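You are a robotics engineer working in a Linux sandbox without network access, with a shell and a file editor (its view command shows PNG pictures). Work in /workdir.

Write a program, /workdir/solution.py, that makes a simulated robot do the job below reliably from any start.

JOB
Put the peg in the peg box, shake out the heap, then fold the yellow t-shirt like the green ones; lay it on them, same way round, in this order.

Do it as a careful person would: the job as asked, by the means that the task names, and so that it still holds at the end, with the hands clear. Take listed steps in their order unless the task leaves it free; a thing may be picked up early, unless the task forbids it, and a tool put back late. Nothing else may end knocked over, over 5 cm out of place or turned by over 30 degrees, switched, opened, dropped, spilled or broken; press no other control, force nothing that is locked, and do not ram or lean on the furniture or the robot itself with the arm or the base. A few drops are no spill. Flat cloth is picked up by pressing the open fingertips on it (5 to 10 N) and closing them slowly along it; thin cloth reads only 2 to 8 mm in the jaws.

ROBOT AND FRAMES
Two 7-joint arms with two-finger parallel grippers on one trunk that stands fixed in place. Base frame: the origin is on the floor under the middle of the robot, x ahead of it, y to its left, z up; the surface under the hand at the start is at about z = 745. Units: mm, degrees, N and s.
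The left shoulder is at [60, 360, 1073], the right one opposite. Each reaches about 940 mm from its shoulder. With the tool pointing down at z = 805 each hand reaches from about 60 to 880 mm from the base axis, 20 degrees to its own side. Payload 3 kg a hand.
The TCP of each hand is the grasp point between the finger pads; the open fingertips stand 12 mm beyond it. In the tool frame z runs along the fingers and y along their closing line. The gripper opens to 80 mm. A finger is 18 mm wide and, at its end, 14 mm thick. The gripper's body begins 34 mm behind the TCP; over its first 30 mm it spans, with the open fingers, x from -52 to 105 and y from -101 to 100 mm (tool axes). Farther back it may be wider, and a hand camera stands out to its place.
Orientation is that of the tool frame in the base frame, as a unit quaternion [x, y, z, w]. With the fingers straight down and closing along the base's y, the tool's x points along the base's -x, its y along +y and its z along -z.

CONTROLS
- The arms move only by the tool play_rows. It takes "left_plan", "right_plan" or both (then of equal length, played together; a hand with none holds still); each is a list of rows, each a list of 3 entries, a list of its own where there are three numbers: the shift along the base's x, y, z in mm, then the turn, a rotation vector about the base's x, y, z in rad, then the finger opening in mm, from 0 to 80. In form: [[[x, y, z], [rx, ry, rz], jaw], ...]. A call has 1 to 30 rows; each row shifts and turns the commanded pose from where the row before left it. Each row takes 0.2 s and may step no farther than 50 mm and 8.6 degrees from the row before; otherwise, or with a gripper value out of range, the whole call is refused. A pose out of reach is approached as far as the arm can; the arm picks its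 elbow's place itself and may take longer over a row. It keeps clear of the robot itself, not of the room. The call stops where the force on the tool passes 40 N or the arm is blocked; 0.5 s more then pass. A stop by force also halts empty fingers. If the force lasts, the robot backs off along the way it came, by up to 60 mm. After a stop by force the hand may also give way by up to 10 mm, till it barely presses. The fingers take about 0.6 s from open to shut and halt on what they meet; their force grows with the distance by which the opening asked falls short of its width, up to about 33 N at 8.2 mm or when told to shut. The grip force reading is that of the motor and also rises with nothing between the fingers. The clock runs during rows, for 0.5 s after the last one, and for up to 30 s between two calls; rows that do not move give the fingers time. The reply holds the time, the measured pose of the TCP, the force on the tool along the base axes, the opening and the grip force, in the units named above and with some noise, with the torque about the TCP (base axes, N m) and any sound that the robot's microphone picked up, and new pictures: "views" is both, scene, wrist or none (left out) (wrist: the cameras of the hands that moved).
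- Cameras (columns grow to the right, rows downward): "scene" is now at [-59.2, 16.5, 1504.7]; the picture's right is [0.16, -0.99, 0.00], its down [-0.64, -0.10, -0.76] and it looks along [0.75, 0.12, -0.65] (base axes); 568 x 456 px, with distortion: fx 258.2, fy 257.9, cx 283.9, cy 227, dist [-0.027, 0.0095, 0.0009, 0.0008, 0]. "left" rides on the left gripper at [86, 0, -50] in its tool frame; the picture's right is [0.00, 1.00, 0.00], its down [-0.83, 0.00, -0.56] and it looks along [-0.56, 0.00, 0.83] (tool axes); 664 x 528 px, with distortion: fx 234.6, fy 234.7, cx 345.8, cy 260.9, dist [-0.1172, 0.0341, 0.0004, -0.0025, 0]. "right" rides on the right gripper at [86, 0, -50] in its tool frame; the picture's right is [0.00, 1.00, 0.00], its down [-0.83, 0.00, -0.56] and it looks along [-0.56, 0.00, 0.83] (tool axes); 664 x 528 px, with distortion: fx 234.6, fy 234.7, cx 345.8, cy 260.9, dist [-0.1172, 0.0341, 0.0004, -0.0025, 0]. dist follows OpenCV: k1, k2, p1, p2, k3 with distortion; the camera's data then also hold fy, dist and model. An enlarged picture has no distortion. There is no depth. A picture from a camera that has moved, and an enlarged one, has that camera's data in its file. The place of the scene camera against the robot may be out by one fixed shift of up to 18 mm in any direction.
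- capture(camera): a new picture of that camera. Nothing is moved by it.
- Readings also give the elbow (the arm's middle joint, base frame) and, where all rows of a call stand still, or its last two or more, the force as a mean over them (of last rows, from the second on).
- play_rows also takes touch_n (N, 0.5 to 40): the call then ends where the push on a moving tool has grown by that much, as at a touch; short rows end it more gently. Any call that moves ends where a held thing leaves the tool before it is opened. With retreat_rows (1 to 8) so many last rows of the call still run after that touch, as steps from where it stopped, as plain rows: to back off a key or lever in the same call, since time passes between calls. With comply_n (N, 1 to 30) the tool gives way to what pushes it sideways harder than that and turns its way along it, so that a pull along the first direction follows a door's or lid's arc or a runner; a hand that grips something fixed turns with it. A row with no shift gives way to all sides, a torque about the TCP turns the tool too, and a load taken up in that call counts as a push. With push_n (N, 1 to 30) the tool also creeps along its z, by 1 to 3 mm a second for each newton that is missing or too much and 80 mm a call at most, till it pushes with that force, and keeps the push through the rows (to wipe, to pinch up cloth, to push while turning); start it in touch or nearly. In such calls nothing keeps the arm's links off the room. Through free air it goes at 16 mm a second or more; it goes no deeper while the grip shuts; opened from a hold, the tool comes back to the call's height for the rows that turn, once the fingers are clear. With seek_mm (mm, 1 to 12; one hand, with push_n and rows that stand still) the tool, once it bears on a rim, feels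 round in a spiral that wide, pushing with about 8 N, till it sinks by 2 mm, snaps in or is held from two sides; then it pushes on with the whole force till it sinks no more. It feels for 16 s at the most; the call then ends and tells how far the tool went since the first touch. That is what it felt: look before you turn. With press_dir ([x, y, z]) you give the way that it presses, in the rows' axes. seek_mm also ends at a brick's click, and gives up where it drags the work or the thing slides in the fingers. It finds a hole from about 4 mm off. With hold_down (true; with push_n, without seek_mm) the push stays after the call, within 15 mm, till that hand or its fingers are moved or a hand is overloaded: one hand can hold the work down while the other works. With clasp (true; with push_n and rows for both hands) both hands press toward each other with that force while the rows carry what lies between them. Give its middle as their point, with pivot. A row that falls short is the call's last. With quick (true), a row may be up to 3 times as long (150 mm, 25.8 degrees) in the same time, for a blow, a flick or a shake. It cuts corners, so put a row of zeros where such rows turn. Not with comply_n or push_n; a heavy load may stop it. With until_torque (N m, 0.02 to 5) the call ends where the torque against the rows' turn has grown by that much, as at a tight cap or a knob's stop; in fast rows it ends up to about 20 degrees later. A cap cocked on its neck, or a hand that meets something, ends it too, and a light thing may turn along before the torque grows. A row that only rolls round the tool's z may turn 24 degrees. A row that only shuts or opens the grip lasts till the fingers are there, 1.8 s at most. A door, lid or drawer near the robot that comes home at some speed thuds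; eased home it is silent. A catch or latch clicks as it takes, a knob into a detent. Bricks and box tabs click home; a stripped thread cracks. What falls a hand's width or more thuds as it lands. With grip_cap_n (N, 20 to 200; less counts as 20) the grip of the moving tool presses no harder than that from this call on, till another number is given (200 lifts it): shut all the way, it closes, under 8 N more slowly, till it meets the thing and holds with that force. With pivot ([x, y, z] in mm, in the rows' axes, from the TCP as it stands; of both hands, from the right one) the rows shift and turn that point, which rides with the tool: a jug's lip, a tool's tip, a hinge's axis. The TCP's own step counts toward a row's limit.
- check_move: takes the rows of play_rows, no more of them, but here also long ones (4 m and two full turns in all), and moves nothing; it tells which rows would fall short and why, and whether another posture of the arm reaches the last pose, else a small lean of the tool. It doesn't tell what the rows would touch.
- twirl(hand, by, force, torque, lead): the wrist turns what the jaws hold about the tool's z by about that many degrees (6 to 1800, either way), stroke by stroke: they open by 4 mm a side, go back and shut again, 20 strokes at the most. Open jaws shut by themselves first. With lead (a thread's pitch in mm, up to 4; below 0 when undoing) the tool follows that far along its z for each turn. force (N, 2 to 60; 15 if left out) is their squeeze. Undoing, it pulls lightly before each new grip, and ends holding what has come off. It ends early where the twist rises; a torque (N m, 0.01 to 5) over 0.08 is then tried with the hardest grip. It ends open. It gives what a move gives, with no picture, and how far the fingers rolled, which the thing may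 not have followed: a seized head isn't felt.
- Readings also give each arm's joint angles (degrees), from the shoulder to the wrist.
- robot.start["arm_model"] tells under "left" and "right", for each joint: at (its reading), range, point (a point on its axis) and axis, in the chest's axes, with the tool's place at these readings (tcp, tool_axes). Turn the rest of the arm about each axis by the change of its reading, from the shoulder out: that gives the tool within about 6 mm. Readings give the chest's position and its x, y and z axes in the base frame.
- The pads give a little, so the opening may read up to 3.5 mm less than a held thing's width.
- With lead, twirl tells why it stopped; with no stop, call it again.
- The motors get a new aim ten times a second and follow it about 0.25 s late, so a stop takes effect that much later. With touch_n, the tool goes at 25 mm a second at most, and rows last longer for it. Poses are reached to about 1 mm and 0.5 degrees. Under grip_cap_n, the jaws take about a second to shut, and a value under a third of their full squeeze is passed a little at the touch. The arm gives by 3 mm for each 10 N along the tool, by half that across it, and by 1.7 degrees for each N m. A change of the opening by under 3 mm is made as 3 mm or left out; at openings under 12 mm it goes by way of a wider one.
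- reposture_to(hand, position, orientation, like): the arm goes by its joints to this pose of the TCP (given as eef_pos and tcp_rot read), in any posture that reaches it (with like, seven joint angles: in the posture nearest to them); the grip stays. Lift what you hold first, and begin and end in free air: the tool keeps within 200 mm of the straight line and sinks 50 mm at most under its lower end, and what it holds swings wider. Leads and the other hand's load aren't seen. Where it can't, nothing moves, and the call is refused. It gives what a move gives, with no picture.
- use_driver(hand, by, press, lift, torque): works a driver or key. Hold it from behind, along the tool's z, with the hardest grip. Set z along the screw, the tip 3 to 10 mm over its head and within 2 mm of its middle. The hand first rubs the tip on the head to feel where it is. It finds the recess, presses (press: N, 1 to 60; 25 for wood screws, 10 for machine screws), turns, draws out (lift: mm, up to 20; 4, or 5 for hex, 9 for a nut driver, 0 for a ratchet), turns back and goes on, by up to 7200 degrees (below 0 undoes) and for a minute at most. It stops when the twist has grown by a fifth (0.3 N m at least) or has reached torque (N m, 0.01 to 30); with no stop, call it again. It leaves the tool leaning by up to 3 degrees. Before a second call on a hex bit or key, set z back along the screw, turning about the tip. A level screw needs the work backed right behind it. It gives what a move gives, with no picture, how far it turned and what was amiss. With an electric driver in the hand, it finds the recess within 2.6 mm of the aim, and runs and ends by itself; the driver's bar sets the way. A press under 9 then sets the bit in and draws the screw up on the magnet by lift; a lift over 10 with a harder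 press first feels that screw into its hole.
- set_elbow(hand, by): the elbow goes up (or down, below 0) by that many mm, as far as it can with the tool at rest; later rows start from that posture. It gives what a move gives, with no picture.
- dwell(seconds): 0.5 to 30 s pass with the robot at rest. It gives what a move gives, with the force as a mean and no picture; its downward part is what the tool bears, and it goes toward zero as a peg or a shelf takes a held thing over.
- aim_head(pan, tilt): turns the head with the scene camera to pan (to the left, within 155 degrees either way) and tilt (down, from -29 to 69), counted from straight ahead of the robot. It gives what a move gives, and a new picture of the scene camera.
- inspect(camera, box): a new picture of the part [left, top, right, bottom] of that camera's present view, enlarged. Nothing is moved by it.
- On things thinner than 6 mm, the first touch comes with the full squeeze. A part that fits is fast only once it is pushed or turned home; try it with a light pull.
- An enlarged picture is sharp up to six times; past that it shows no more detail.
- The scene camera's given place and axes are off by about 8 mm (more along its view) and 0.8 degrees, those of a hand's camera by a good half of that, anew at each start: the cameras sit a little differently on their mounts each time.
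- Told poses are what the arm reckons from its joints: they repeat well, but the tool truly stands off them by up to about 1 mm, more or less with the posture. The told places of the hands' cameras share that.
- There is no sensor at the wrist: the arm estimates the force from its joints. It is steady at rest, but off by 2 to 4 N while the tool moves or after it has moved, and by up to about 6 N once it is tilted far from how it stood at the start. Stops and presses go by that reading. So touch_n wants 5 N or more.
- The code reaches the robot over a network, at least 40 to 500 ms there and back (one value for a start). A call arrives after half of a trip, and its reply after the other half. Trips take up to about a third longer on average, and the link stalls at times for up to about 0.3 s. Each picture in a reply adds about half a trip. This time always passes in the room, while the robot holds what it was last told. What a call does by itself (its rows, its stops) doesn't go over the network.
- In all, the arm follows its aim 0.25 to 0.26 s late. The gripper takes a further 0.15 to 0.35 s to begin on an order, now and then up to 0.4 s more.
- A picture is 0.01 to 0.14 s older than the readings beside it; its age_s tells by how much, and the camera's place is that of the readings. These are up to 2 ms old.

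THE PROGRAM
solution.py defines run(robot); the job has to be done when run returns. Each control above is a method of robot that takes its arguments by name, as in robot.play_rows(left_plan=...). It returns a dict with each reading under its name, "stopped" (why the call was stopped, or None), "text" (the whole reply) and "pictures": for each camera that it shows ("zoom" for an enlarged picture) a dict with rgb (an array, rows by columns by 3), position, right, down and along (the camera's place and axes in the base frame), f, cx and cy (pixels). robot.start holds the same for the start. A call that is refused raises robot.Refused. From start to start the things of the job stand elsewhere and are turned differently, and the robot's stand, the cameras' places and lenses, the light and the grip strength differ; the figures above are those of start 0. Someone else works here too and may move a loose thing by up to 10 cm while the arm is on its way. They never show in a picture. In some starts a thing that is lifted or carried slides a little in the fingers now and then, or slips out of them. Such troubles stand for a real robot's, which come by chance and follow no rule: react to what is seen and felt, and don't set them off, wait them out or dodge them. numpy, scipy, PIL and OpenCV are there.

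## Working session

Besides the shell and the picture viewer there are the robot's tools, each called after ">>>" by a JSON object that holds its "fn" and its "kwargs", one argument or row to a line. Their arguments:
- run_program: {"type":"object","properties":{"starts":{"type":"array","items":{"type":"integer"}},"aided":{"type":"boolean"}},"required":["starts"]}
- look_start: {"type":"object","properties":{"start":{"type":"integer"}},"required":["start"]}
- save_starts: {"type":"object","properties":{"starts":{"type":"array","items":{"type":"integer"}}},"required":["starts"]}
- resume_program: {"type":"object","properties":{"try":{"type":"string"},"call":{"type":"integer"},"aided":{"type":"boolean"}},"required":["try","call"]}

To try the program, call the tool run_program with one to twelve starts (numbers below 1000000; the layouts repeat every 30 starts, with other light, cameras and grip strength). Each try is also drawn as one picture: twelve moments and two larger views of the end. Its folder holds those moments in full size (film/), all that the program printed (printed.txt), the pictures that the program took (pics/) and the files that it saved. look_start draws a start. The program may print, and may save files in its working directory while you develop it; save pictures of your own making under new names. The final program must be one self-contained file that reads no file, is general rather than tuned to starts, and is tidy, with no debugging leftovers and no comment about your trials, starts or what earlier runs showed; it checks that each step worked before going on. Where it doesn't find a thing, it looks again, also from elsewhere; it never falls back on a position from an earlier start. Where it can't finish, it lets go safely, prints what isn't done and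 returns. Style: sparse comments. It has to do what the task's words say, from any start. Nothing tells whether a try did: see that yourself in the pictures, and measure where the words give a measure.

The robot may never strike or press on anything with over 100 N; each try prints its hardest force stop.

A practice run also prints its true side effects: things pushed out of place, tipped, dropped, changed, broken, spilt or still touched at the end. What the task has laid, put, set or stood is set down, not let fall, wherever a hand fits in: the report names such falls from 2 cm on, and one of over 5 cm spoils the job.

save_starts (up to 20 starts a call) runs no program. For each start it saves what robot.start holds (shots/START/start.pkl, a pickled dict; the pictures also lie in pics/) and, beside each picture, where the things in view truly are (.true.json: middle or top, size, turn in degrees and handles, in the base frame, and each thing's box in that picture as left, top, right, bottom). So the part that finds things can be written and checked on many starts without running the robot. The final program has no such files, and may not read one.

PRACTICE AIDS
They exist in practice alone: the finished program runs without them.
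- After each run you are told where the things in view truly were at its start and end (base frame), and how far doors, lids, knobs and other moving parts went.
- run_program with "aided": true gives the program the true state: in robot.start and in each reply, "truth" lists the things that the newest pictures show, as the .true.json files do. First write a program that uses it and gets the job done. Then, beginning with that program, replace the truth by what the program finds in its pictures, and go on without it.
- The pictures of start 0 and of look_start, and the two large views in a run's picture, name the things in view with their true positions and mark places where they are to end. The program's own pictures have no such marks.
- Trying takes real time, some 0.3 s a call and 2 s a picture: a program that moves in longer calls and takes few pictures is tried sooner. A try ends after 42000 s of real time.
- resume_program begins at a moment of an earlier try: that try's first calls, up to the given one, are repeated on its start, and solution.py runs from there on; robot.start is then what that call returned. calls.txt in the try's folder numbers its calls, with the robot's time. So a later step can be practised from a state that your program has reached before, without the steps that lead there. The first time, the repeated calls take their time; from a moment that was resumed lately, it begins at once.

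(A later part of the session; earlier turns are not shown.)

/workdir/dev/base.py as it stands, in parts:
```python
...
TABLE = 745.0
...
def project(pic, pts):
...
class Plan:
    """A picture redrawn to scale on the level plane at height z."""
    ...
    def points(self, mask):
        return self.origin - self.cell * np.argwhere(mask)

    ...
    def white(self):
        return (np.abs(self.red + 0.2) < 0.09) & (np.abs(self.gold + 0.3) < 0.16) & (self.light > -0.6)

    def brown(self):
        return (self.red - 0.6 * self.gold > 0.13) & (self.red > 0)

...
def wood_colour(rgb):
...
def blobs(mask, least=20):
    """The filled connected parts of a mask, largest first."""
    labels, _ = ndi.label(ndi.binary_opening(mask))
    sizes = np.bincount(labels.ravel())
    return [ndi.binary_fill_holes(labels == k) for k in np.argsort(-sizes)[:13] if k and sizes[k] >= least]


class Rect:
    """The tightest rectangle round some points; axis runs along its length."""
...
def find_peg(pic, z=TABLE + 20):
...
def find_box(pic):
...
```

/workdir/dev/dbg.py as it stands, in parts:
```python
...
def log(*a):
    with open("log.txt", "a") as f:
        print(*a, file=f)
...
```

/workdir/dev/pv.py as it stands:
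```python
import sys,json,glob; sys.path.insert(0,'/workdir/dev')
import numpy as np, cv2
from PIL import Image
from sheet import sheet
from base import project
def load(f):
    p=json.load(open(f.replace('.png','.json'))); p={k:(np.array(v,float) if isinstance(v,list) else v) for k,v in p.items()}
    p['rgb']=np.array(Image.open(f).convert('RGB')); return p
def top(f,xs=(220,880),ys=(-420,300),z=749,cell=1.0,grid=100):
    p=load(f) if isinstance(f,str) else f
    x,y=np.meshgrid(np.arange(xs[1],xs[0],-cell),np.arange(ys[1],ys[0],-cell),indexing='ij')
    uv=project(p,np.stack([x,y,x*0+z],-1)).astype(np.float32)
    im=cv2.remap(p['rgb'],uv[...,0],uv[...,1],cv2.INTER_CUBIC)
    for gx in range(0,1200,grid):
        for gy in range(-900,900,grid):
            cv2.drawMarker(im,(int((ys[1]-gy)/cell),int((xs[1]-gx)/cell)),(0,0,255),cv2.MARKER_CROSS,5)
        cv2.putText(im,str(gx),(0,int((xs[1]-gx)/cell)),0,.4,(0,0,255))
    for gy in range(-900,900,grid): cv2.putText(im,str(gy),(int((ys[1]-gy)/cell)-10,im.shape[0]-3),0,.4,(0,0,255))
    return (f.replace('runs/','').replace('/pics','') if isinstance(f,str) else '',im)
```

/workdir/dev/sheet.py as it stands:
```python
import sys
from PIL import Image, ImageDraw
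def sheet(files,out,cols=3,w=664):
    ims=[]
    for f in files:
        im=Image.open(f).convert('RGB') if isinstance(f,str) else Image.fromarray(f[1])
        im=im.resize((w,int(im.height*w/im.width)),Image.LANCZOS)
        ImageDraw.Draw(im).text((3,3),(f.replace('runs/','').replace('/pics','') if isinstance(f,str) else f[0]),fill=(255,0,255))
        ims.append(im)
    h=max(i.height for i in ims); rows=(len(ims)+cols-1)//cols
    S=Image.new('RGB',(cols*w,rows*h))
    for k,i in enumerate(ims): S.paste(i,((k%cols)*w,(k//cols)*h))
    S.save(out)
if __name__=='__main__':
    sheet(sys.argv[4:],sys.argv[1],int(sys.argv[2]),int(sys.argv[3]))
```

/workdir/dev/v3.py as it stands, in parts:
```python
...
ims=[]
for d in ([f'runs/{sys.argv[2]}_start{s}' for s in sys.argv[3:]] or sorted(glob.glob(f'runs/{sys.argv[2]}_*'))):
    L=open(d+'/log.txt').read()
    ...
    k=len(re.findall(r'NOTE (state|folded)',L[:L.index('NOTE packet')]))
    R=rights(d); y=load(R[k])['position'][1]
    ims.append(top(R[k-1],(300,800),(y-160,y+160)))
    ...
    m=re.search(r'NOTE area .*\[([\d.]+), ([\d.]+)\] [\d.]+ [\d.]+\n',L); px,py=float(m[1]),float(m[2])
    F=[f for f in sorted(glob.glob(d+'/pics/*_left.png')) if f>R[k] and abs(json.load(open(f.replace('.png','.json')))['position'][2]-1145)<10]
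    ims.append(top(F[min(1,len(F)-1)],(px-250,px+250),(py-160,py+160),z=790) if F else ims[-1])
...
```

View /workdir/out/b.png

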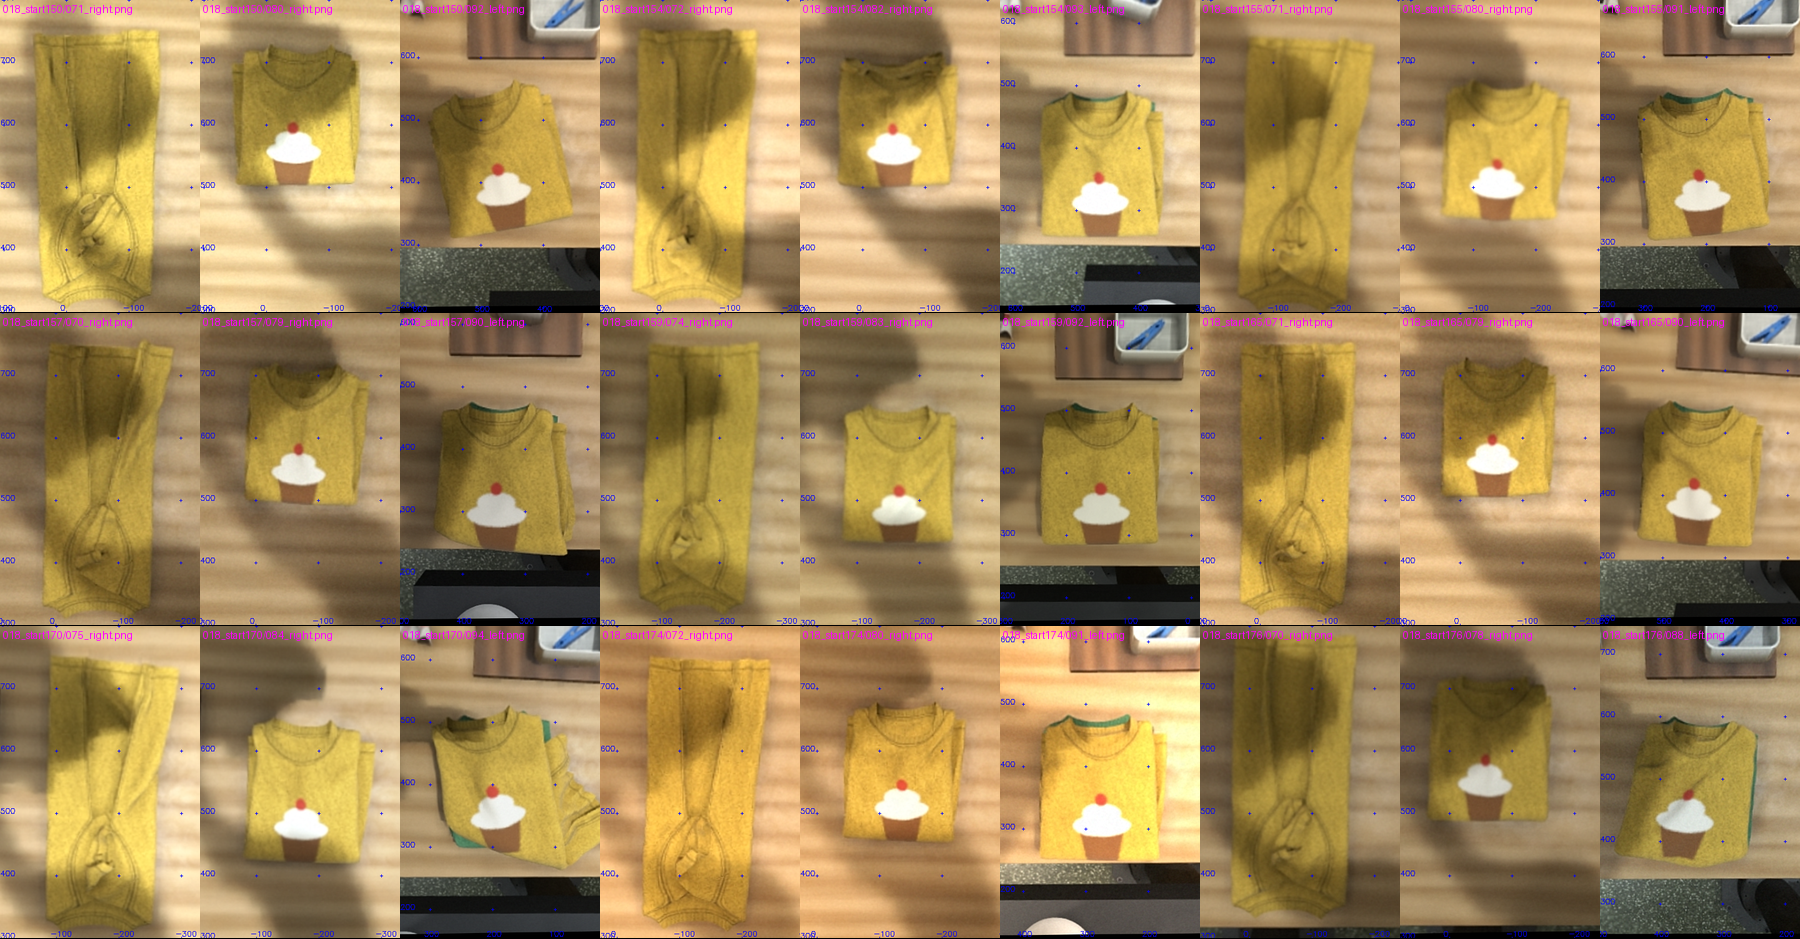

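View /workdir/out/a.png

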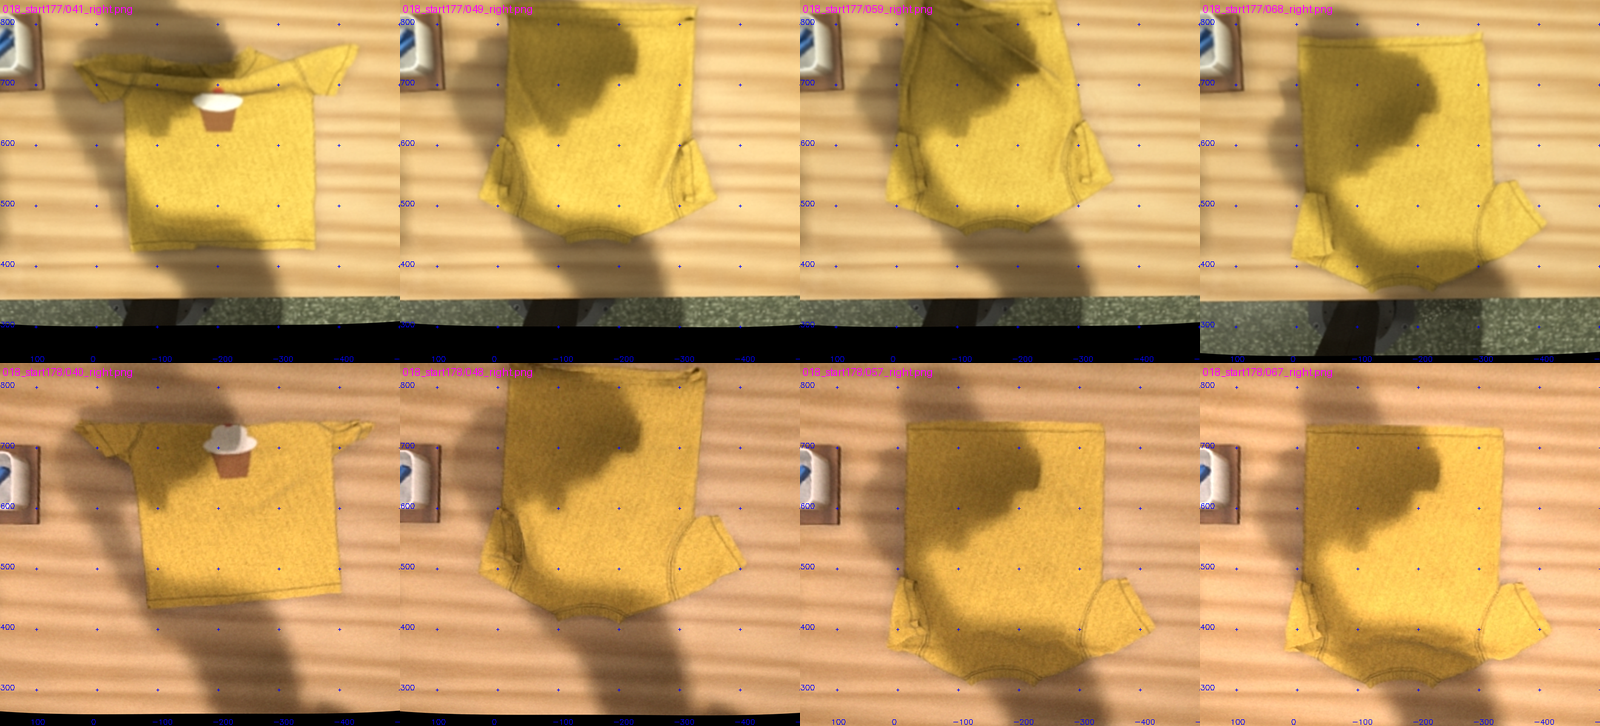

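```bash
cd /workdir && for s in 150 154 155 159 165 174 157 170 176; do echo "== $s"; grep -B2 -A7 "NOTE grip" runs/018_start$s/log.txt | grep -v inspect | sed 's/quick=True//; s/\.\([] ]\)/\1/g; s/\[ */[/g; s/{.top_z.*//; s/\[do_job[^]]*\]//; s/ q=\[[^]]*\]//g; s/+[0-9]* t=[0-9.]*//' | tr -s ' ' | uniq | grep -v NOTE | cut -c1-200 | head -$([ $s = 157 -o $s = 176 ] && echo 12 || echo 4); done; ls runs/018_start179/pics/*left.png; python3 dev/sheet.py out/a.png 3 560 $(ls runs/018_start179/pics/*left.png | head -3)
```

```text
== 150
#62 rows=8 | l [706 21] 766.4 o=7.2 F=[-1 -1 10] | r [707 -121] 765.9 o=4.4 F=[-2 1 6]
 T [[709, 1, 756], [711, -97, 756], [617, -107, 754], [624, -60, 771], [725, -50, 776]] 
#63 rows=9 | l [572 23] 1037.0 o=6.4 F=[1 -2 -2] | r [574 -125] 1039.9 o=4.4 F=[1 0 -1]
 T [[576, 3, 1026], [579, -100, 1030], [571, -119, 927], [569, -61, 941], [592, -46, 1055]] 
== 154
#62 rows=8 | l [696 8] 766.1 o=4.1 F=[-1 -1 7] | r [694 -135] 764.5 o=3.8 F=[-1 -0 0]
 T [[702, -27, 753], [685, -110, 758], [581, -143, 755], [629, -66, 764], [679, -63, 769]] 
#63 rows=8 | l [564 14] 1028.4 o=4.1 F=[-0 1 0] | r [561 -135] 1030.8 o=3.6 F=[0 -2 0]
 T [[576, -25, 1013], [560, -109, 1007], [538, -145, 907], [560, -65, 946], [552, -57, 1019]] 
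== 155
#62 rows=8 | l [649 -86] 765.9 o=6.6 F=[-3 -2 12] | r [639 -228] 764.9 o=5.1 F=[-1 -0 4]
 T [[650, -114, 760], [645, -202, 760], [556, -204, 754], [552, -137, 753], [665, -146, 759]] 
#63 rows=9 | l [518 -72] 1032.7 o=5.5 F=[-1 -1 3] | r [508 -218] 1034.2 o=4.7 F=[0 -0 -2]
 T [[524, -100, 1025], [514, -194, 1026], [509, -210, 930], [529, -136, 915], [533, -137, 1036]] 
== 159
#62 rows=8 | l [629 -103] 765.4 o=6.3 F=[-0 -0 7] | r [624 -244] 764.9 o=5.2 F=[-1 1 5]
 T [[629, -135, 761], [636, -196, 759], [535, -219, 754], [548, -202, 769], [647, -173, 771]] 
#63 rows=9 | l [496 -95] 1034.7 o=5.2 F=[-0 1 1] | r [494 -240] 1035.1 o=4.5 F=[0 -1 1]
 T [[495, -128, 1032], [496, -191, 1025], [497, -222, 926], [477, -197, 942], [512, -165, 1043]] 
== 165
#61 rows=8 | l [704 7] 766.3 o=8.1 F=[-2 0 9] | r [702 -135] 764.5 o=5.1 F=[-3 -1 4]
 T [[713, -32, 759], [707, -99, 754], [623, -119, 754], [642, -87, 761], [720, -60, 770]] 
#62 rows=8 | l [571 14] 1033.7 o=7.6 F=[-1 -0 -1] | r [569 -135] 1037.8 o=5.1 F=[-0 0 -2]
 T [[576, -28, 1027], [573, -98, 1027], [565, -128, 943], [562, -92, 969], [582, -56, 1046]] 
== 174
#62 rows=8 | l [656 -69] 765.4 o=6.5 F=[0 -0 6] | r [647 -209] 764.2 o=4.6 F=[-1 -1 4]
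 T [[658, -102, 756], [653, -180, 758], [571, -187, 753], [582, -175, 764], [671, -144, 761]] 
#63 rows=9 | l [522 -58] 1036.6 o=4.9 F=[-1 0 -1] | r [516 -205] 1039.2 o=4.6 F=[-3 2 -0]
 T [[526, -92, 1027], [520, -174, 1031], [517, -194, 947], [503, -177, 956], [534, -137, 1038]] 
== 157
#62 rows=8 | l [696 -13] 765.5 o=3.7 F=[-0 1 8] | r [686 -155] 764.5 o=6.2 F=[-0 -0 5]
 T [[697, -49, 758], [691, -134, 762], [599, -135, 753], [630, -120, 763], [714, -79, 768]] 
#63 rows=8 | l [564 -1] 1033.5 o=3.4 F=[1 0 -2] | r [553 -146] 1036.1 o=4.7 F=[1 -1 -0]
 T [[588, -214, 799], [559, -125, 1034], [539, -144, 932], [537, -114, 940], [575, -69, 1044]] 
 T [[580, -213, 798], [559, -125, 1033], [540, -144, 931], [539, -114, 940], [574, -68, 1045]] 
#65 rows=23 | l [431 413] 811.5 o=3.4 F=[1 -0 1] | r [431 267] 813.3 o=4.7 F=[0 0 1]
 T [[288, 222, 761], [437, 289, 810], [348, 273, 800], [350, 308, 813], [447, 345, 820]] 
--
#70 rows=8 | l [446 396] 803.7 o=3.4 F=[2 1 1] | r [432 255] 805.0 o=3.7 F=[0 2 2]
 T [[288, 222, 760], [443, 286, 791], [349, 271, 800], [350, 308, 813], [459, 348, 789]] 
#71 rows=7 | l [314 411] 1033.1 o=3.4 F=[0 -0 -0] | r [300 266] 1034.7 o=3.7 F=[1 2 -1]
 T [[325, 203, 808], [315, 290, 1020], [281, 273, 937], [307, 344, 881], [323, 363, 1017]] 
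== 170
#63 rows=8 | l [633 -115] 765.8 o=6.3 F=[-2 0 6] | r [621 -256] 764.5 o=6.6 F=[-0 2 5]
 T [[635, -134, 750], [628, -229, 754], [560, -214, 755], [562, -228, 765], [646, -162, 764]] 
#64 rows=10 | l [501 -100] 1041.2 o=5.9 F=[-1 2 -1] | r [490 -244] 1042.3 o=5.9 F=[-1 0 1]
 T [[600, -48, 747], [593, -96, 760], [521, -210, 934], [489, -217, 960], [510, -149, 1045]] 
== 176
#59 rows=8 | l [702 1] 765.7 o=8.2 F=[-0 -0 2] | r [698 -141] 765.4 o=4.2 F=[-1 1 5]
 T [[696, -47, 757], [698, -102, 752], [605, -140, 758], [631, -104, 762], [712, -66, 749]] 
#60 rows=9 | l [568 6] 1041.2 o=7.0 F=[1 -0 -1] | r [567 -140] 1041.8 o=4.0 F=[-1 1 0]
 T [[571, -39, 1018], [621, 15, 850], [604, -124, 929], [572, -101, 957], [579, -62, 1027]] 
 T [[571, -39, 1018], [619, 15, 849], [605, -124, 929], [573, -101, 957], [579, -62, 1027]] 
#62 rows=21 | l [566 405] 812.5 o=7.5 F=[-1 0 3] | r [559 258] 812.8 o=4.0 F=[-0 1 1]
 T [[559, 359, 793], [457, 430, 766], [493, 302, 788], [485, 300, 797], [573, 336, 798]] 
--
#67 rows=8 | l [583 408] 805.3 o=4.5 F=[0 1 4] | r [562 267] 805.6 o=6.2 F=[0 1 4]
 T [[555, 360, 789], [457, 430, 766], [493, 301, 788], [486, 300, 797], [581, 334, 788]] 
#68 rows=9 | l [452 430] 1044.0 o=4.2 F=[0 -1 -2] | r [431 285] 1045.6 o=4.5 F=[1 1 -1]
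 T [[557, 361, 796], [457, 430, 766], [473, 349, 929], [441, 360, 910], [448, 354, 1024]] 
runs/018_start179/pics/000_left.png
runs/018_start179/pics/001_left.png
runs/018_start179/pics/002_left.png
runs/018_start179/pics/003_left.png
runs/018_start179/pics/005_left.png
runs/018_start179/pics/006_left.png
```

View /workdir/out/a.png

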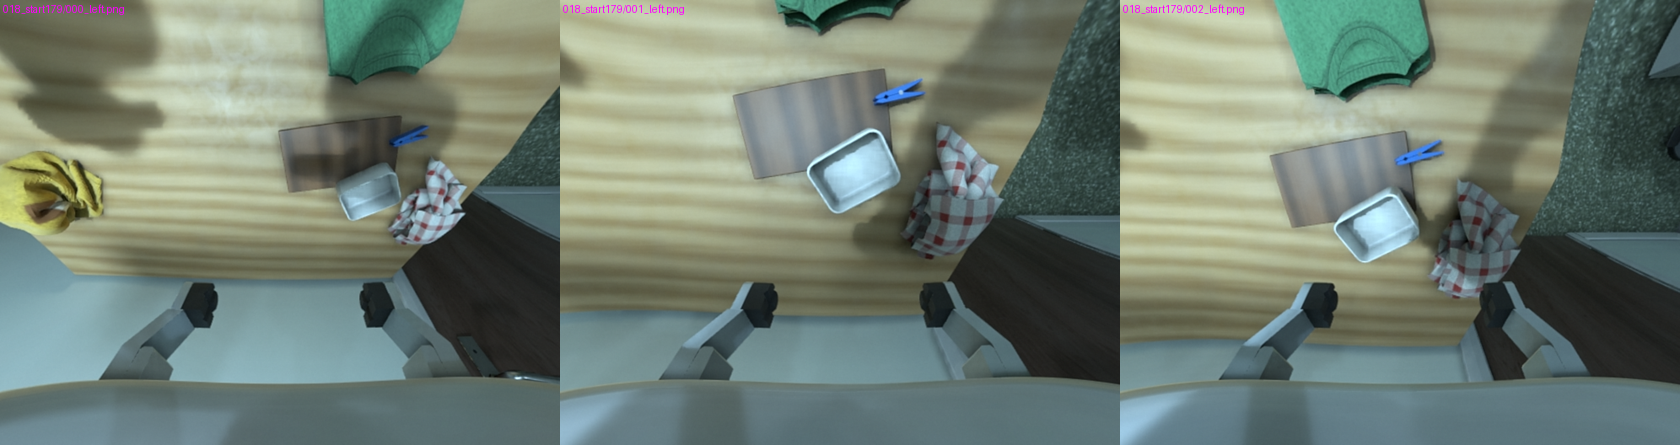

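```bash
cd /workdir && for s in 150 154 155 159 165 174 157 170 176; do echo "== $s"; grep -B6 -m1 "NOTE grip" runs/018_start$s/log.txt | grep -v "^#" | grep -v NOTE | sed 's/{.top_z.*//' | tr -s ' ' | cut -c1-120; done; cat > /tmp/t.py <<'E'
import sys,glob; sys.path.insert(0,'/workdir/dev')
from pv import *; from base import *
ims=[]
for f in sorted(glob.glob('runs/018_start179/pics/*left.png')):
    p=load(f); b=find_box(p); g=find_peg(p); print(f, b and b.centre, g and g.centre, wood_colour(p['rgb']))
    P=Plan(p,TABLE+52,about=(680,340),half=(200,250)); ims.append(('',np.where(P.white()[...,None],[255,0,255],P.rgb).astype(np.uint8)))
    for blob in blobs(ndi.binary_closing(P.white()), 600):
        box = Rect(P.points(blob), P.cell); ring = ndi.binary_dilation(blob, iterations=8) & ~ndi.binary_dilation(blob, iterations=2)
        print('   ',box.centre.round(),round(box.length),round(box.width),round(box.fill,2),((P.red > -0.12) & P.seen)[ring].mean().round(2), P.brown()[blob].mean().round(2), np.median(P.red[blob]).round(2), np.median(P.gold[blob]).round(2))
sheet(ims,'out/a.png',6,280)
E
python3 /tmp/t.py
```

```text
== 150
 PP l [703. 21.] -89 [-10. -3.] -> (764.7, 0, [-10, -3])
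 PP r [ 704. -119.] 91 [-10. 9.] -> (765.5, 0, [-10, 9])
 T [[701, 0, 754], [707, -95, 755], [605, -109, 753], [608, -61, 771], [722, -51, 749]] 
 T [[709, 1, 756], [711, -97, 756], [617, -107, 754], [624, -60, 771], [725, -50, 776]] 
== 154
 PP l [693. 8.] -91 [-10. -3.] -> (764.7, 0, [-10, -3])
 PP r [ 692. -132.] 89 [-10. 9.] -> (765.5, 0, [-10, 9])
 T [[692, -24, 755], [680, -109, 757], [578, -145, 755], [621, -68, 765], [671, -63, 769]] 
 T [[702, -27, 753], [685, -110, 758], [581, -143, 755], [629, -66, 764], [679, -63, 769]] 
== 155
 PP l [647. -85.] -94 [-10. 5.] -> (764.9, 0, [-10, 5])
 PP r [ 638. -225.] 86 [-9. 12.] -> (765.8, 0, [-9, 12])
 T [[648, -111, 760], [649, -203, 756], [551, -205, 754], [547, -139, 753], [658, -145, 751]] 
 T [[650, -114, 760], [645, -202, 760], [556, -204, 754], [552, -137, 753], [665, -146, 759]] 
== 159
 PP l [ 626. -101.] -91 [-10. 6.] -> (765.1, 0, [-10, 6])
 PP r [ 623. -241.] 89 [-10. 12.] -> (765.8, 0, [-10, 12])
 T [[632, -134, 755], [633, -194, 756], [529, -221, 754], [539, -203, 771], [644, -170, 751]] 
 T [[629, -135, 761], [636, -196, 759], [535, -219, 754], [548, -202, 769], [647, -173, 771]] 
== 165
 PP l [702. 7.] -91 [-10. -3.] -> (764.7, 0, [-10, -3])
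 PP r [ 699. -133.] 89 [-10. 9.] -> (765.5, 0, [-10, 9])
 T [[701, -32, 759], [702, -93, 755], [614, -122, 754], [631, -88, 762], [715, -56, 750]] 
 T [[713, -32, 759], [707, -99, 754], [623, -119, 754], [642, -87, 761], [720, -60, 770]] 
== 174
 PP l [653. -67.] -93 [-10. 1.] -> (764.4, 0, [-10, 1])
 PP r [ 646. -207.] 87 [-9. 11.] -> (765.7, 0, [-9, 11])
 T [[651, -100, 754], [648, -179, 760], [564, -187, 754], [572, -176, 767], [666, -140, 750]] 
 T [[658, -102, 756], [653, -180, 758], [571, -187, 753], [582, -175, 764], [671, -144, 761]] 
== 157
 PP l [694. -13.] -94 [-10. -2.] -> (764.7, 0, [-10, -2])
 PP r [ 684. -153.] 86 [-9. 10.] -> (765.5, 0, [-9, 10])
 T [[688, -51, 760], [693, -132, 761], [589, -136, 754], [618, -120, 766], [707, -77, 749]] 
 T [[697, -49, 758], [691, -134, 762], [599, -135, 753], [630, -120, 763], [714, -79, 768]] 
== 170
 PP l [ 631. -113.] -95 [-9. 7.] -> (765.1, 0, [-9, 7])
 PP r [ 620. -253.] 85 [-9. 13.] -> (765.8, 0, [-9, 13])
 T [[624, -134, 755], [615, -228, 754], [545, -215, 753], [546, -227, 766], [644, -164, 747]] 
 T [[635, -134, 750], [628, -229, 754], [560, -214, 755], [562, -228, 765], [646, -162, 764]] 
== 176
 PP l [699. 1.] -91 [-10. -3.] -> (764.7, 0, [-10, -3])
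 PP r [ 696. -139.] 89 [-10. 9.] -> (765.5, 0, [-10, 9])
 T [[688, -47, 754], [688, -104, 754], [593, -140, 758], [618, -106, 764], [717, -70, 750]] 
 T [[696, -47, 757], [698, -102, 752], [605, -140, 758], [631, -104, 762], [712, -66, 749]] 
runs/018_start179/pics/000_left.png None [603.96557617 385.58618164] (0.2, 0.37, 4.7)
    [667. 333.] 480 368 0.77 0.02 0.0 -0.22 -0.2
    [861. 286.] 386 36 0.65 0.0 0.0 -0.22 -0.16
runs/018_start179/pics/001_left.png None [726.96038818 334.33432007] (0.2, 0.37, 4.7)
    [685. 339.] 492 340 0.75 0.02 0.0 -0.24 -0.21
    [867. 253.] 320 24 0.62 0.0 0.0 -0.22 -0.16
runs/018_start179/pics/002_left.png None [605.70001221 388.8999939 ] (0.2, 0.37, 4.7)
    [667. 341.] 496 368 0.73 0.03 0.0 -0.24 -0.21
    [862. 370.] 270 34 0.62 0.0 0.0 -0.22 -0.16
runs/018_start179/pics/003_left.png None [606.71691895 384.49057007] (0.2, 0.37, 4.7)
    [705. 321.] 459 297 0.62 0.02 0.0 -0.23 -0.21
    [866. 246.] 306 26 0.53 0.0 0.0 -0.23 -0.16
runs/018_start179/pics/005_left.png None [738.78808594 330.28015137] (0.2, 0.37, 4.7)
    [687. 341.] 496 344 0.77 0.02 0.0 -0.24 -0.21
    [866. 302.] 418 26 0.61 0.0 0.0 -0.22 -0.16
runs/018_start179/pics/006_left.png None [602.79309082 383.51724243] (0.2, 0.37, 4.7)
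    [633. 326.] 466 300 0.49 0.02 0.0 -0.23 -0.18
    [852. 224.] 263 32 0.66 0.0 0.0 -0.22 -0.16
    [804. 197.] 210 37 0.66 0.0 0.0 -0.22 -0.15
```

View /workdir/out/a.png

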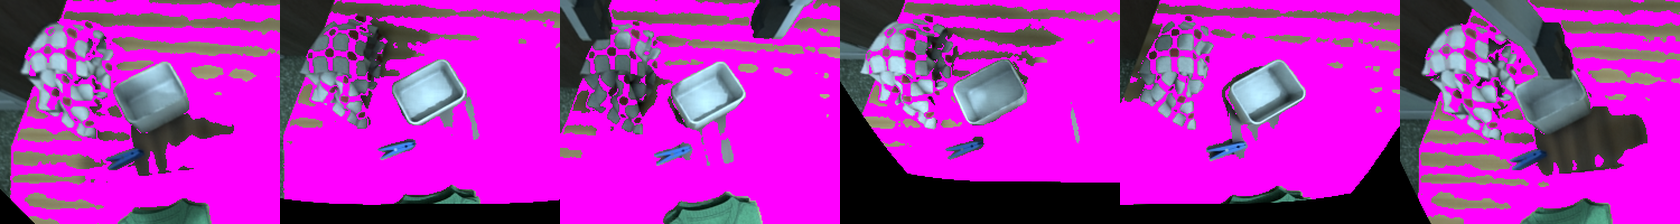

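>>> {"fn": "save_starts", "kwargs": {
  "starts": [1000,1001,1002,1003,1004,1005,1006,1007,1008,1009,1010,1011,1012,1013,1014,1015,1016,1017,1018,1019]
}}

```text
shots/1000: start.pkl, pics/000_scene.true.json, pics/000_right.true.json, pics/000_left.true.json
shots/1001: start.pkl, pics/000_scene.true.json, pics/000_right.true.json, pics/000_left.true.json
shots/1002: start.pkl, pics/000_scene.true.json, pics/000_right.true.json, pics/000_left.true.json
shots/1003: start.pkl, pics/000_scene.true.json, pics/000_right.true.json, pics/000_left.true.json
shots/1004: start.pkl, pics/000_scene.true.json, pics/000_right.true.json, pics/000_left.true.json
shots/1005: start.pkl, pics/000_scene.true.json, pics/000_right.true.json, pics/000_left.true.json
shots/1006: start.pkl, pics/000_scene.true.json, pics/000_right.true.json, pics/000_left.true.json
shots/1007: start.pkl, pics/000_scene.true.json, pics/000_right.true.json, pics/000_left.true.json
shots/1008: start.pkl, pics/000_scene.true.json, pics/000_right.true.json, pics/000_left.true.json
shots/1009: start.pkl, pics/000_scene.true.json, pics/000_right.true.json, pics/000_left.true.json
shots/1010: start.pkl, pics/000_scene.true.json, pics/000_right.true.json, pics/000_left.true.json
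shots/1011: start.pkl, pics/000_scene.true.json, pics/000_right.true.json, pics/000_left.true.json
shots/1012: start.pkl, pics/000_scene.true.json, pics/000_right.true.json, pics/000_left.true.json
shots/1013: start.pkl, pics/000_scene.true.json, pics/000_right.true.json, pics/000_left.true.json
shots/1014: start.pkl, pics/000_scene.true.json, pics/000_right.true.json, pics/000_left.true.json
shots/1015: start.pkl, pics/000_scene.true.json, pics/000_right.true.json, pics/000_left.true.json
shots/1016: start.pkl, pics/000_scene.true.json, pics/000_right.true.json, pics/000_left.true.json
shots/1017: start.pkl, pics/000_scene.true.json, pics/000_right.true.json, pics/000_left.true.json
shots/1018: start.pkl, pics/000_scene.true.json, pics/000_right.true.json, pics/000_left.true.json
shots/1019: start.pkl, pics/000_scene.true.json, pics/000_right.true.json, pics/000_left.true.json
```

```bash
cd /workdir; ls shots | wc -l; ls runs | sed 's/.*start//' | sort -u | wc -l; nproc
```

```text
50
75
2
```

>>> {"fn": "save_starts", "kwargs": {
  "starts": [1020,1021,1022,1023,1024,1025,1026,1027,1028,1029,1030,1031,1032,1033,1034,1035,1036,1037,1038,1039]
}}

```text
shots/1020: start.pkl, pics/000_scene.true.json, pics/000_right.true.json, pics/000_left.true.json
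shots/1021: start.pkl, pics/000_scene.true.json, pics/000_right.true.json, pics/000_left.true.json
shots/1022: start.pkl, pics/000_scene.true.json, pics/000_right.true.json, pics/000_left.true.json
shots/1023: start.pkl, pics/000_scene.true.json, pics/000_right.true.json, pics/000_left.true.json
shots/1024: start.pkl, pics/000_scene.true.json, pics/000_right.true.json, pics/000_left.true.json
shots/1025: start.pkl, pics/000_scene.true.json, pics/000_right.true.json, pics/000_left.true.json
shots/1026: start.pkl, pics/000_scene.true.json, pics/000_right.true.json, pics/000_left.true.json
shots/1027: start.pkl, pics/000_scene.true.json, pics/000_right.true.json, pics/000_left.true.json
shots/1028: start.pkl, pics/000_scene.true.json, pics/000_right.true.json, pics/000_left.true.json
shots/1029: start.pkl, pics/000_scene.true.json, pics/000_right.true.json, pics/000_left.true.json
shots/1030: start.pkl, pics/000_scene.true.json, pics/000_right.true.json, pics/000_left.true.json
shots/1031: start.pkl, pics/000_scene.true.json, pics/000_right.true.json, pics/000_left.true.json
shots/1032: start.pkl, pics/000_scene.true.json, pics/000_right.true.json, pics/000_left.true.json
shots/1033: start.pkl, pics/000_scene.true.json, pics/000_right.true.json, pics/000_left.true.json
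shots/1034: start.pkl, pics/000_scene.true.json, pics/000_right.true.json, pics/000_left.true.json
shots/1035: start.pkl, pics/000_scene.true.json, pics/000_right.true.json, pics/000_left.true.json
shots/1036: start.pkl, pics/000_scene.true.json, pics/000_right.true.json, pics/000_left.true.json
shots/1037: start.pkl, pics/000_scene.true.json, pics/000_right.true.json, pics/000_left.true.json
shots/1038: start.pkl, pics/000_scene.true.json, pics/000_right.true.json, pics/000_left.true.json
shots/1039: start.pkl, pics/000_scene.true.json, pics/000_right.true.json, pics/000_left.true.json
```

>>> {"fn": "save_starts", "kwargs": {
  "starts": [1040,1041,1042,1043,1044,1045,1046,1047,1048,1049,1050,1051,1052,1053,1054,1055,1056,1057,1058,1059]
}}

```text
shots/1040: start.pkl, pics/000_scene.true.json, pics/000_right.true.json, pics/000_left.true.json
shots/1041: start.pkl, pics/000_scene.true.json, pics/000_right.true.json, pics/000_left.true.json
shots/1042: start.pkl, pics/000_scene.true.json, pics/000_right.true.json, pics/000_left.true.json
shots/1043: start.pkl, pics/000_scene.true.json, pics/000_right.true.json, pics/000_left.true.json
shots/1044: start.pkl, pics/000_scene.true.json, pics/000_right.true.json, pics/000_left.true.json
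shots/1045: start.pkl, pics/000_scene.true.json, pics/000_right.true.json, pics/000_left.true.json
shots/1046: start.pkl, pics/000_scene.true.json, pics/000_right.true.json, pics/000_left.true.json
shots/1047: start.pkl, pics/000_scene.true.json, pics/000_right.true.json, pics/000_left.true.json
shots/1048: start.pkl, pics/000_scene.true.json, pics/000_right.true.json, pics/000_left.true.json
shots/1049: start.pkl, pics/000_scene.true.json, pics/000_right.true.json, pics/000_left.true.json
shots/1050: start.pkl, pics/000_scene.true.json, pics/000_right.true.json, pics/000_left.true.json
shots/1051: start.pkl, pics/000_scene.true.json, pics/000_right.true.json, pics/000_left.true.json
shots/1052: start.pkl, pics/000_scene.true.json, pics/000_right.true.json, pics/000_left.true.json
shots/1053: start.pkl, pics/000_scene.true.json, pics/000_right.true.json, pics/000_left.true.json
shots/1054: start.pkl, pics/000_scene.true.json, pics/000_right.true.json, pics/000_left.true.json
shots/1055: start.pkl, pics/000_scene.true.json, pics/000_right.true.json, pics/000_left.true.json
shots/1056: start.pkl, pics/000_scene.true.json, pics/000_right.true.json, pics/000_left.true.json
shots/1057: start.pkl, pics/000_scene.true.json, pics/000_right.true.json, pics/000_left.true.json
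shots/1058: start.pkl, pics/000_scene.true.json, pics/000_right.true.json, pics/000_left.true.json
shots/1059: start.pkl, pics/000_scene.true.json, pics/000_right.true.json, pics/000_left.true.json
```

```bash
cd /workdir && cat > /tmp/t.py <<'E'
import sys,glob; sys.path.insert(0,'/workdir/dev')
from pv import *; from base import *
def wc(pic):
    rgb = cv2.blur(pic["rgb"], (5, 5))
    pts = np.mgrid[360:940:12, -400:450:12, TABLE:TABLE + 1].reshape(3, -1).T
    u, v = project(pic, pts).astype(int).T
    seen = (u >= 0) & (u < rgb.shape[1]) & (v >= 0) & (v < 0.8 * rgb.shape[0])
    r, g, b = np.log(rgb[v[seen], u[seen]] + 6.0).T
    return np.median(r - g), np.median(g - b), np.median(b), (r > np.log(255)).mean()
rows=[];done=set()
for d in sorted(glob.glob('shots/*'))+sorted(glob.glob('runs/*')):
    k=d.split('/')[-1].split('start')[-1]
    if k in done: continue
    done.add(k)
    for c in ('left','right','scene'):
        f=f'{d}/pics/000_{c}.png'
        try: p=load(f)
        except Exception: continue
        rows.append((f,c,*wc(p),*wood_colour(p['rgb'])))
A=np.array([r[2:] for r in rows]); print(len(done))
np.set_printoptions(precision=2,suppress=True)
for c in ('left','right','scene'):
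    m=np.array([r[1]==c for r in rows]); print(c); print(np.percentile(A[m,:4],[0,2,16,50,84,98,100],axis=0).T)
W=[i for i,r in enumerate(rows) if r[1]!='scene']
pick=[]
for key in (A[:,0],A[:,1],A[:,0]-A[:,1],A[:,2]+A[:,1],A[:,3]):
    o=sorted(W,key=lambda i:key[i]); pick+=[i for i in o[:2]+o[-2:] if i not in pick]
for i in pick: print(rows[i][0],A[i])
sheet([(rows[i][0],load(rows[i][0])['rgb']) for i in pick],'out/a.png',6,280)
E
python3 /tmp/t.py
```

```text
150
left
[[-0.02  0.13  0.17  0.2   0.23  0.25  0.3 ]
 [ 0.2   0.26  0.31  0.36  0.39  0.44  0.46]
 [ 4.2   4.38  4.5   4.67  4.79  4.92  5.01]
 [ 0.    0.    0.    0.    0.    0.24  0.46]]
right
[[0.09 0.13 0.16 0.2  0.22 0.27 0.31]
 [0.24 0.29 0.32 0.37 0.4  0.43 0.45]
 [4.28 4.34 4.5  4.61 4.77 4.9  5.02]
 [0.   0.   0.   0.   0.   0.2  0.58]]
scene
[[0.1  0.13 0.17 0.2  0.23 0.28 0.38]
 [0.19 0.26 0.32 0.36 0.41 0.45 0.48]
 [4.33 4.39 4.49 4.62 4.78 4.89 4.99]
 [0.   0.   0.   0.   0.   0.07 0.41]]
runs/018_start179/pics/000_left.png [-0.02  0.2   4.8   0.    0.2   0.37  4.7 ]
shots/25/pics/000_right.png [0.09 0.3  4.82 0.   0.09 0.29 4.82]
shots/1039/pics/000_left.png [0.3  0.44 4.2  0.   0.3  0.43 4.23]
runs/007_start47/pics/000_right.png [0.31 0.42 4.41 0.   0.3  0.39 4.45]
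runs/012_start92/pics/000_left.png [0.12 0.24 4.92 0.   0.14 0.26 4.78]
shots/1009/pics/000_right.png [0.27 0.45 4.45 0.   0.26 0.42 4.5 ]
runs/014_start121/pics/000_left.png [0.23 0.46 4.42 0.   0.23 0.44 4.38]
runs/014_start120/pics/000_right.png [0.2  0.45 4.58 0.   0.19 0.43 4.56]
shots/1027/pics/000_right.png [0.13 0.37 4.51 0.   0.12 0.34 4.62]
shots/1017/pics/000_left.png [0.22 0.31 4.78 0.   0.23 0.31 4.73]
runs/018_start178/pics/000_right.png [0.28 0.35 4.79 0.2  0.28 0.35 4.76]
shots/28/pics/000_right.png [0.18 0.36 4.28 0.   0.17 0.34 4.37]
runs/018_start154/pics/000_left.png [0.15 0.3  5.01 0.24 0.16 0.3  4.98]
runs/009_start86/pics/000_right.png [0.16 0.35 5.02 0.58 0.21 0.38 4.6 ]
shots/0/pics/000_left.png [0.22 0.41 4.62 0.   0.22 0.41 4.53]
shots/0/pics/000_right.png [0.23 0.42 4.69 0.   0.23 0.41 4.69]
runs/009_start86/pics/000_left.png [0.25 0.39 4.86 0.46 0.29 0.42 4.52]
```

View /workdir/out/a.png

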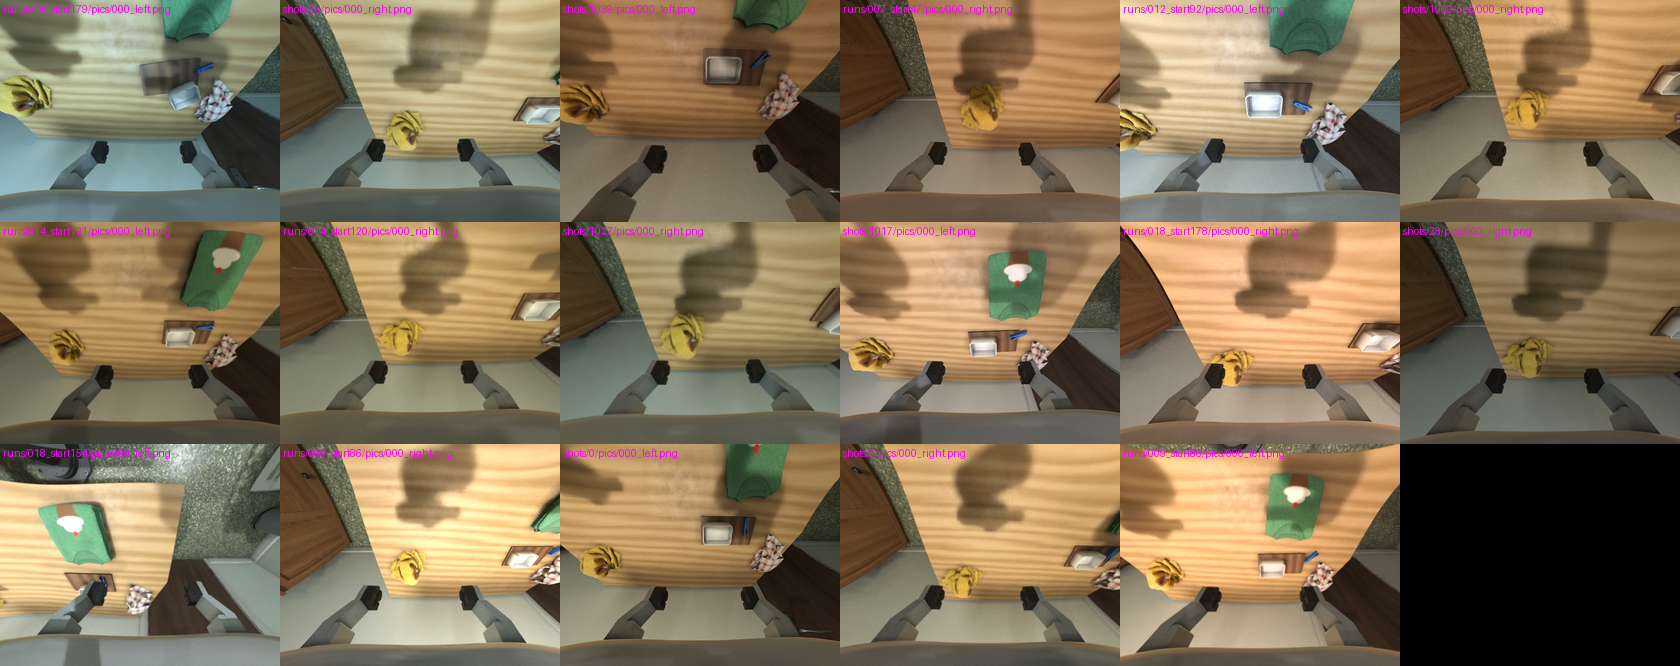

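```bash
cd /workdir && cat > dev/v4.py <<'E'
import sys,glob,re; sys.path.insert(0,'/workdir/dev')
from pv import *
ims=[]
for d in ([f'runs/{sys.argv[2]}_start{s}' for s in sys.argv[4:]] or sorted(glob.glob(f'runs/{sys.argv[2]}_*'))):
    F=[f for f in sorted(glob.glob(d+'/pics/*_left.png')) if abs(json.load(open(f.replace('.png','.json')))['position'][2]-1145)<10]
    if not F: continue
    px,py=load(F[-1])['position'][:2]
    ims.append(top(F[-1],(px-150,px+150),(py-140,py+140),z=790,cell=0.6))
c=int(sys.argv[3]); sheet(ims,sys.argv[1],c,min(466,1600//c))
E
python3 dev/v4.py out/a.png 018 3 150 154 155 159 165 174; for s in 150 154 155 159 165 174; do tail -1 runs/018_start$s/log.txt; done; python3 -c "
import json
for t in json.load(open('shots/9/pics/000_scene.true.json'))['things']:
    if 'green' in t['name']: print(t)"; ls runs/018_start150/film
```

```text
      T [[511, 540, 796], [535, 444, 796], [439, 402, 796], [436, 456, 811], [542, 495, 788]] {'top_z': 820.0, 'lies_open': 0.29}
      T [[457, 496, 796], [445, 409, 797], [338, 371, 797], [378, 456, 803], [478, 463, 788]] {'top_z': 826.0, 'lies_open': 0.27}
      T [[511, 259, 802], [524, 169, 796], [425, 144, 795], [410, 223, 792], [526, 229, 788]] {'top_z': 821.0, 'lies_open': 0.28}
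      T [[485, 185, 797], [485, 122, 797], [381, 88, 796], [389, 116, 810], [498, 148, 789]] {'top_z': 820.0, 'lies_open': 0.26}
      T [[523, 469, 796], [516, 401, 796], [425, 374, 795], [442, 406, 803], [534, 442, 792]] {'top_z': 825.0, 'lies_open': 0.27}
      T [[450, 315, 796], [448, 234, 801], [360, 213, 796], [362, 237, 806], [461, 275, 788]] {'top_z': 819.0, 'lies_open': 0.27}
{'name': 'folded green t-shirt', 'centre': [407.0, 143.0, 776.0], 'size': [189.0, 229.0, 21.0], 'yaw': -92.0, 'tilt': 0, 'foot_top_z': [766.0, 787.0], 'box': [189, 297, 257, 366]}
{'name': 'folded green t-shirt', 'centre': [417.0, 144.0, 755.0], 'size': [189.0, 229.0, 21.0], 'yaw': -95.0, 'tilt': 0, 'foot_top_z': [743.0, 767.0], 'box': [187, 306, 257, 368]}
00_0s.png
01_11s.png
02_35s.png
03_47s.png
04_59s.png
05_78s.png
06_105s.png
07_128s.png
08_143s.png
09_176s.png
10_220s.png
11_236s.png
```

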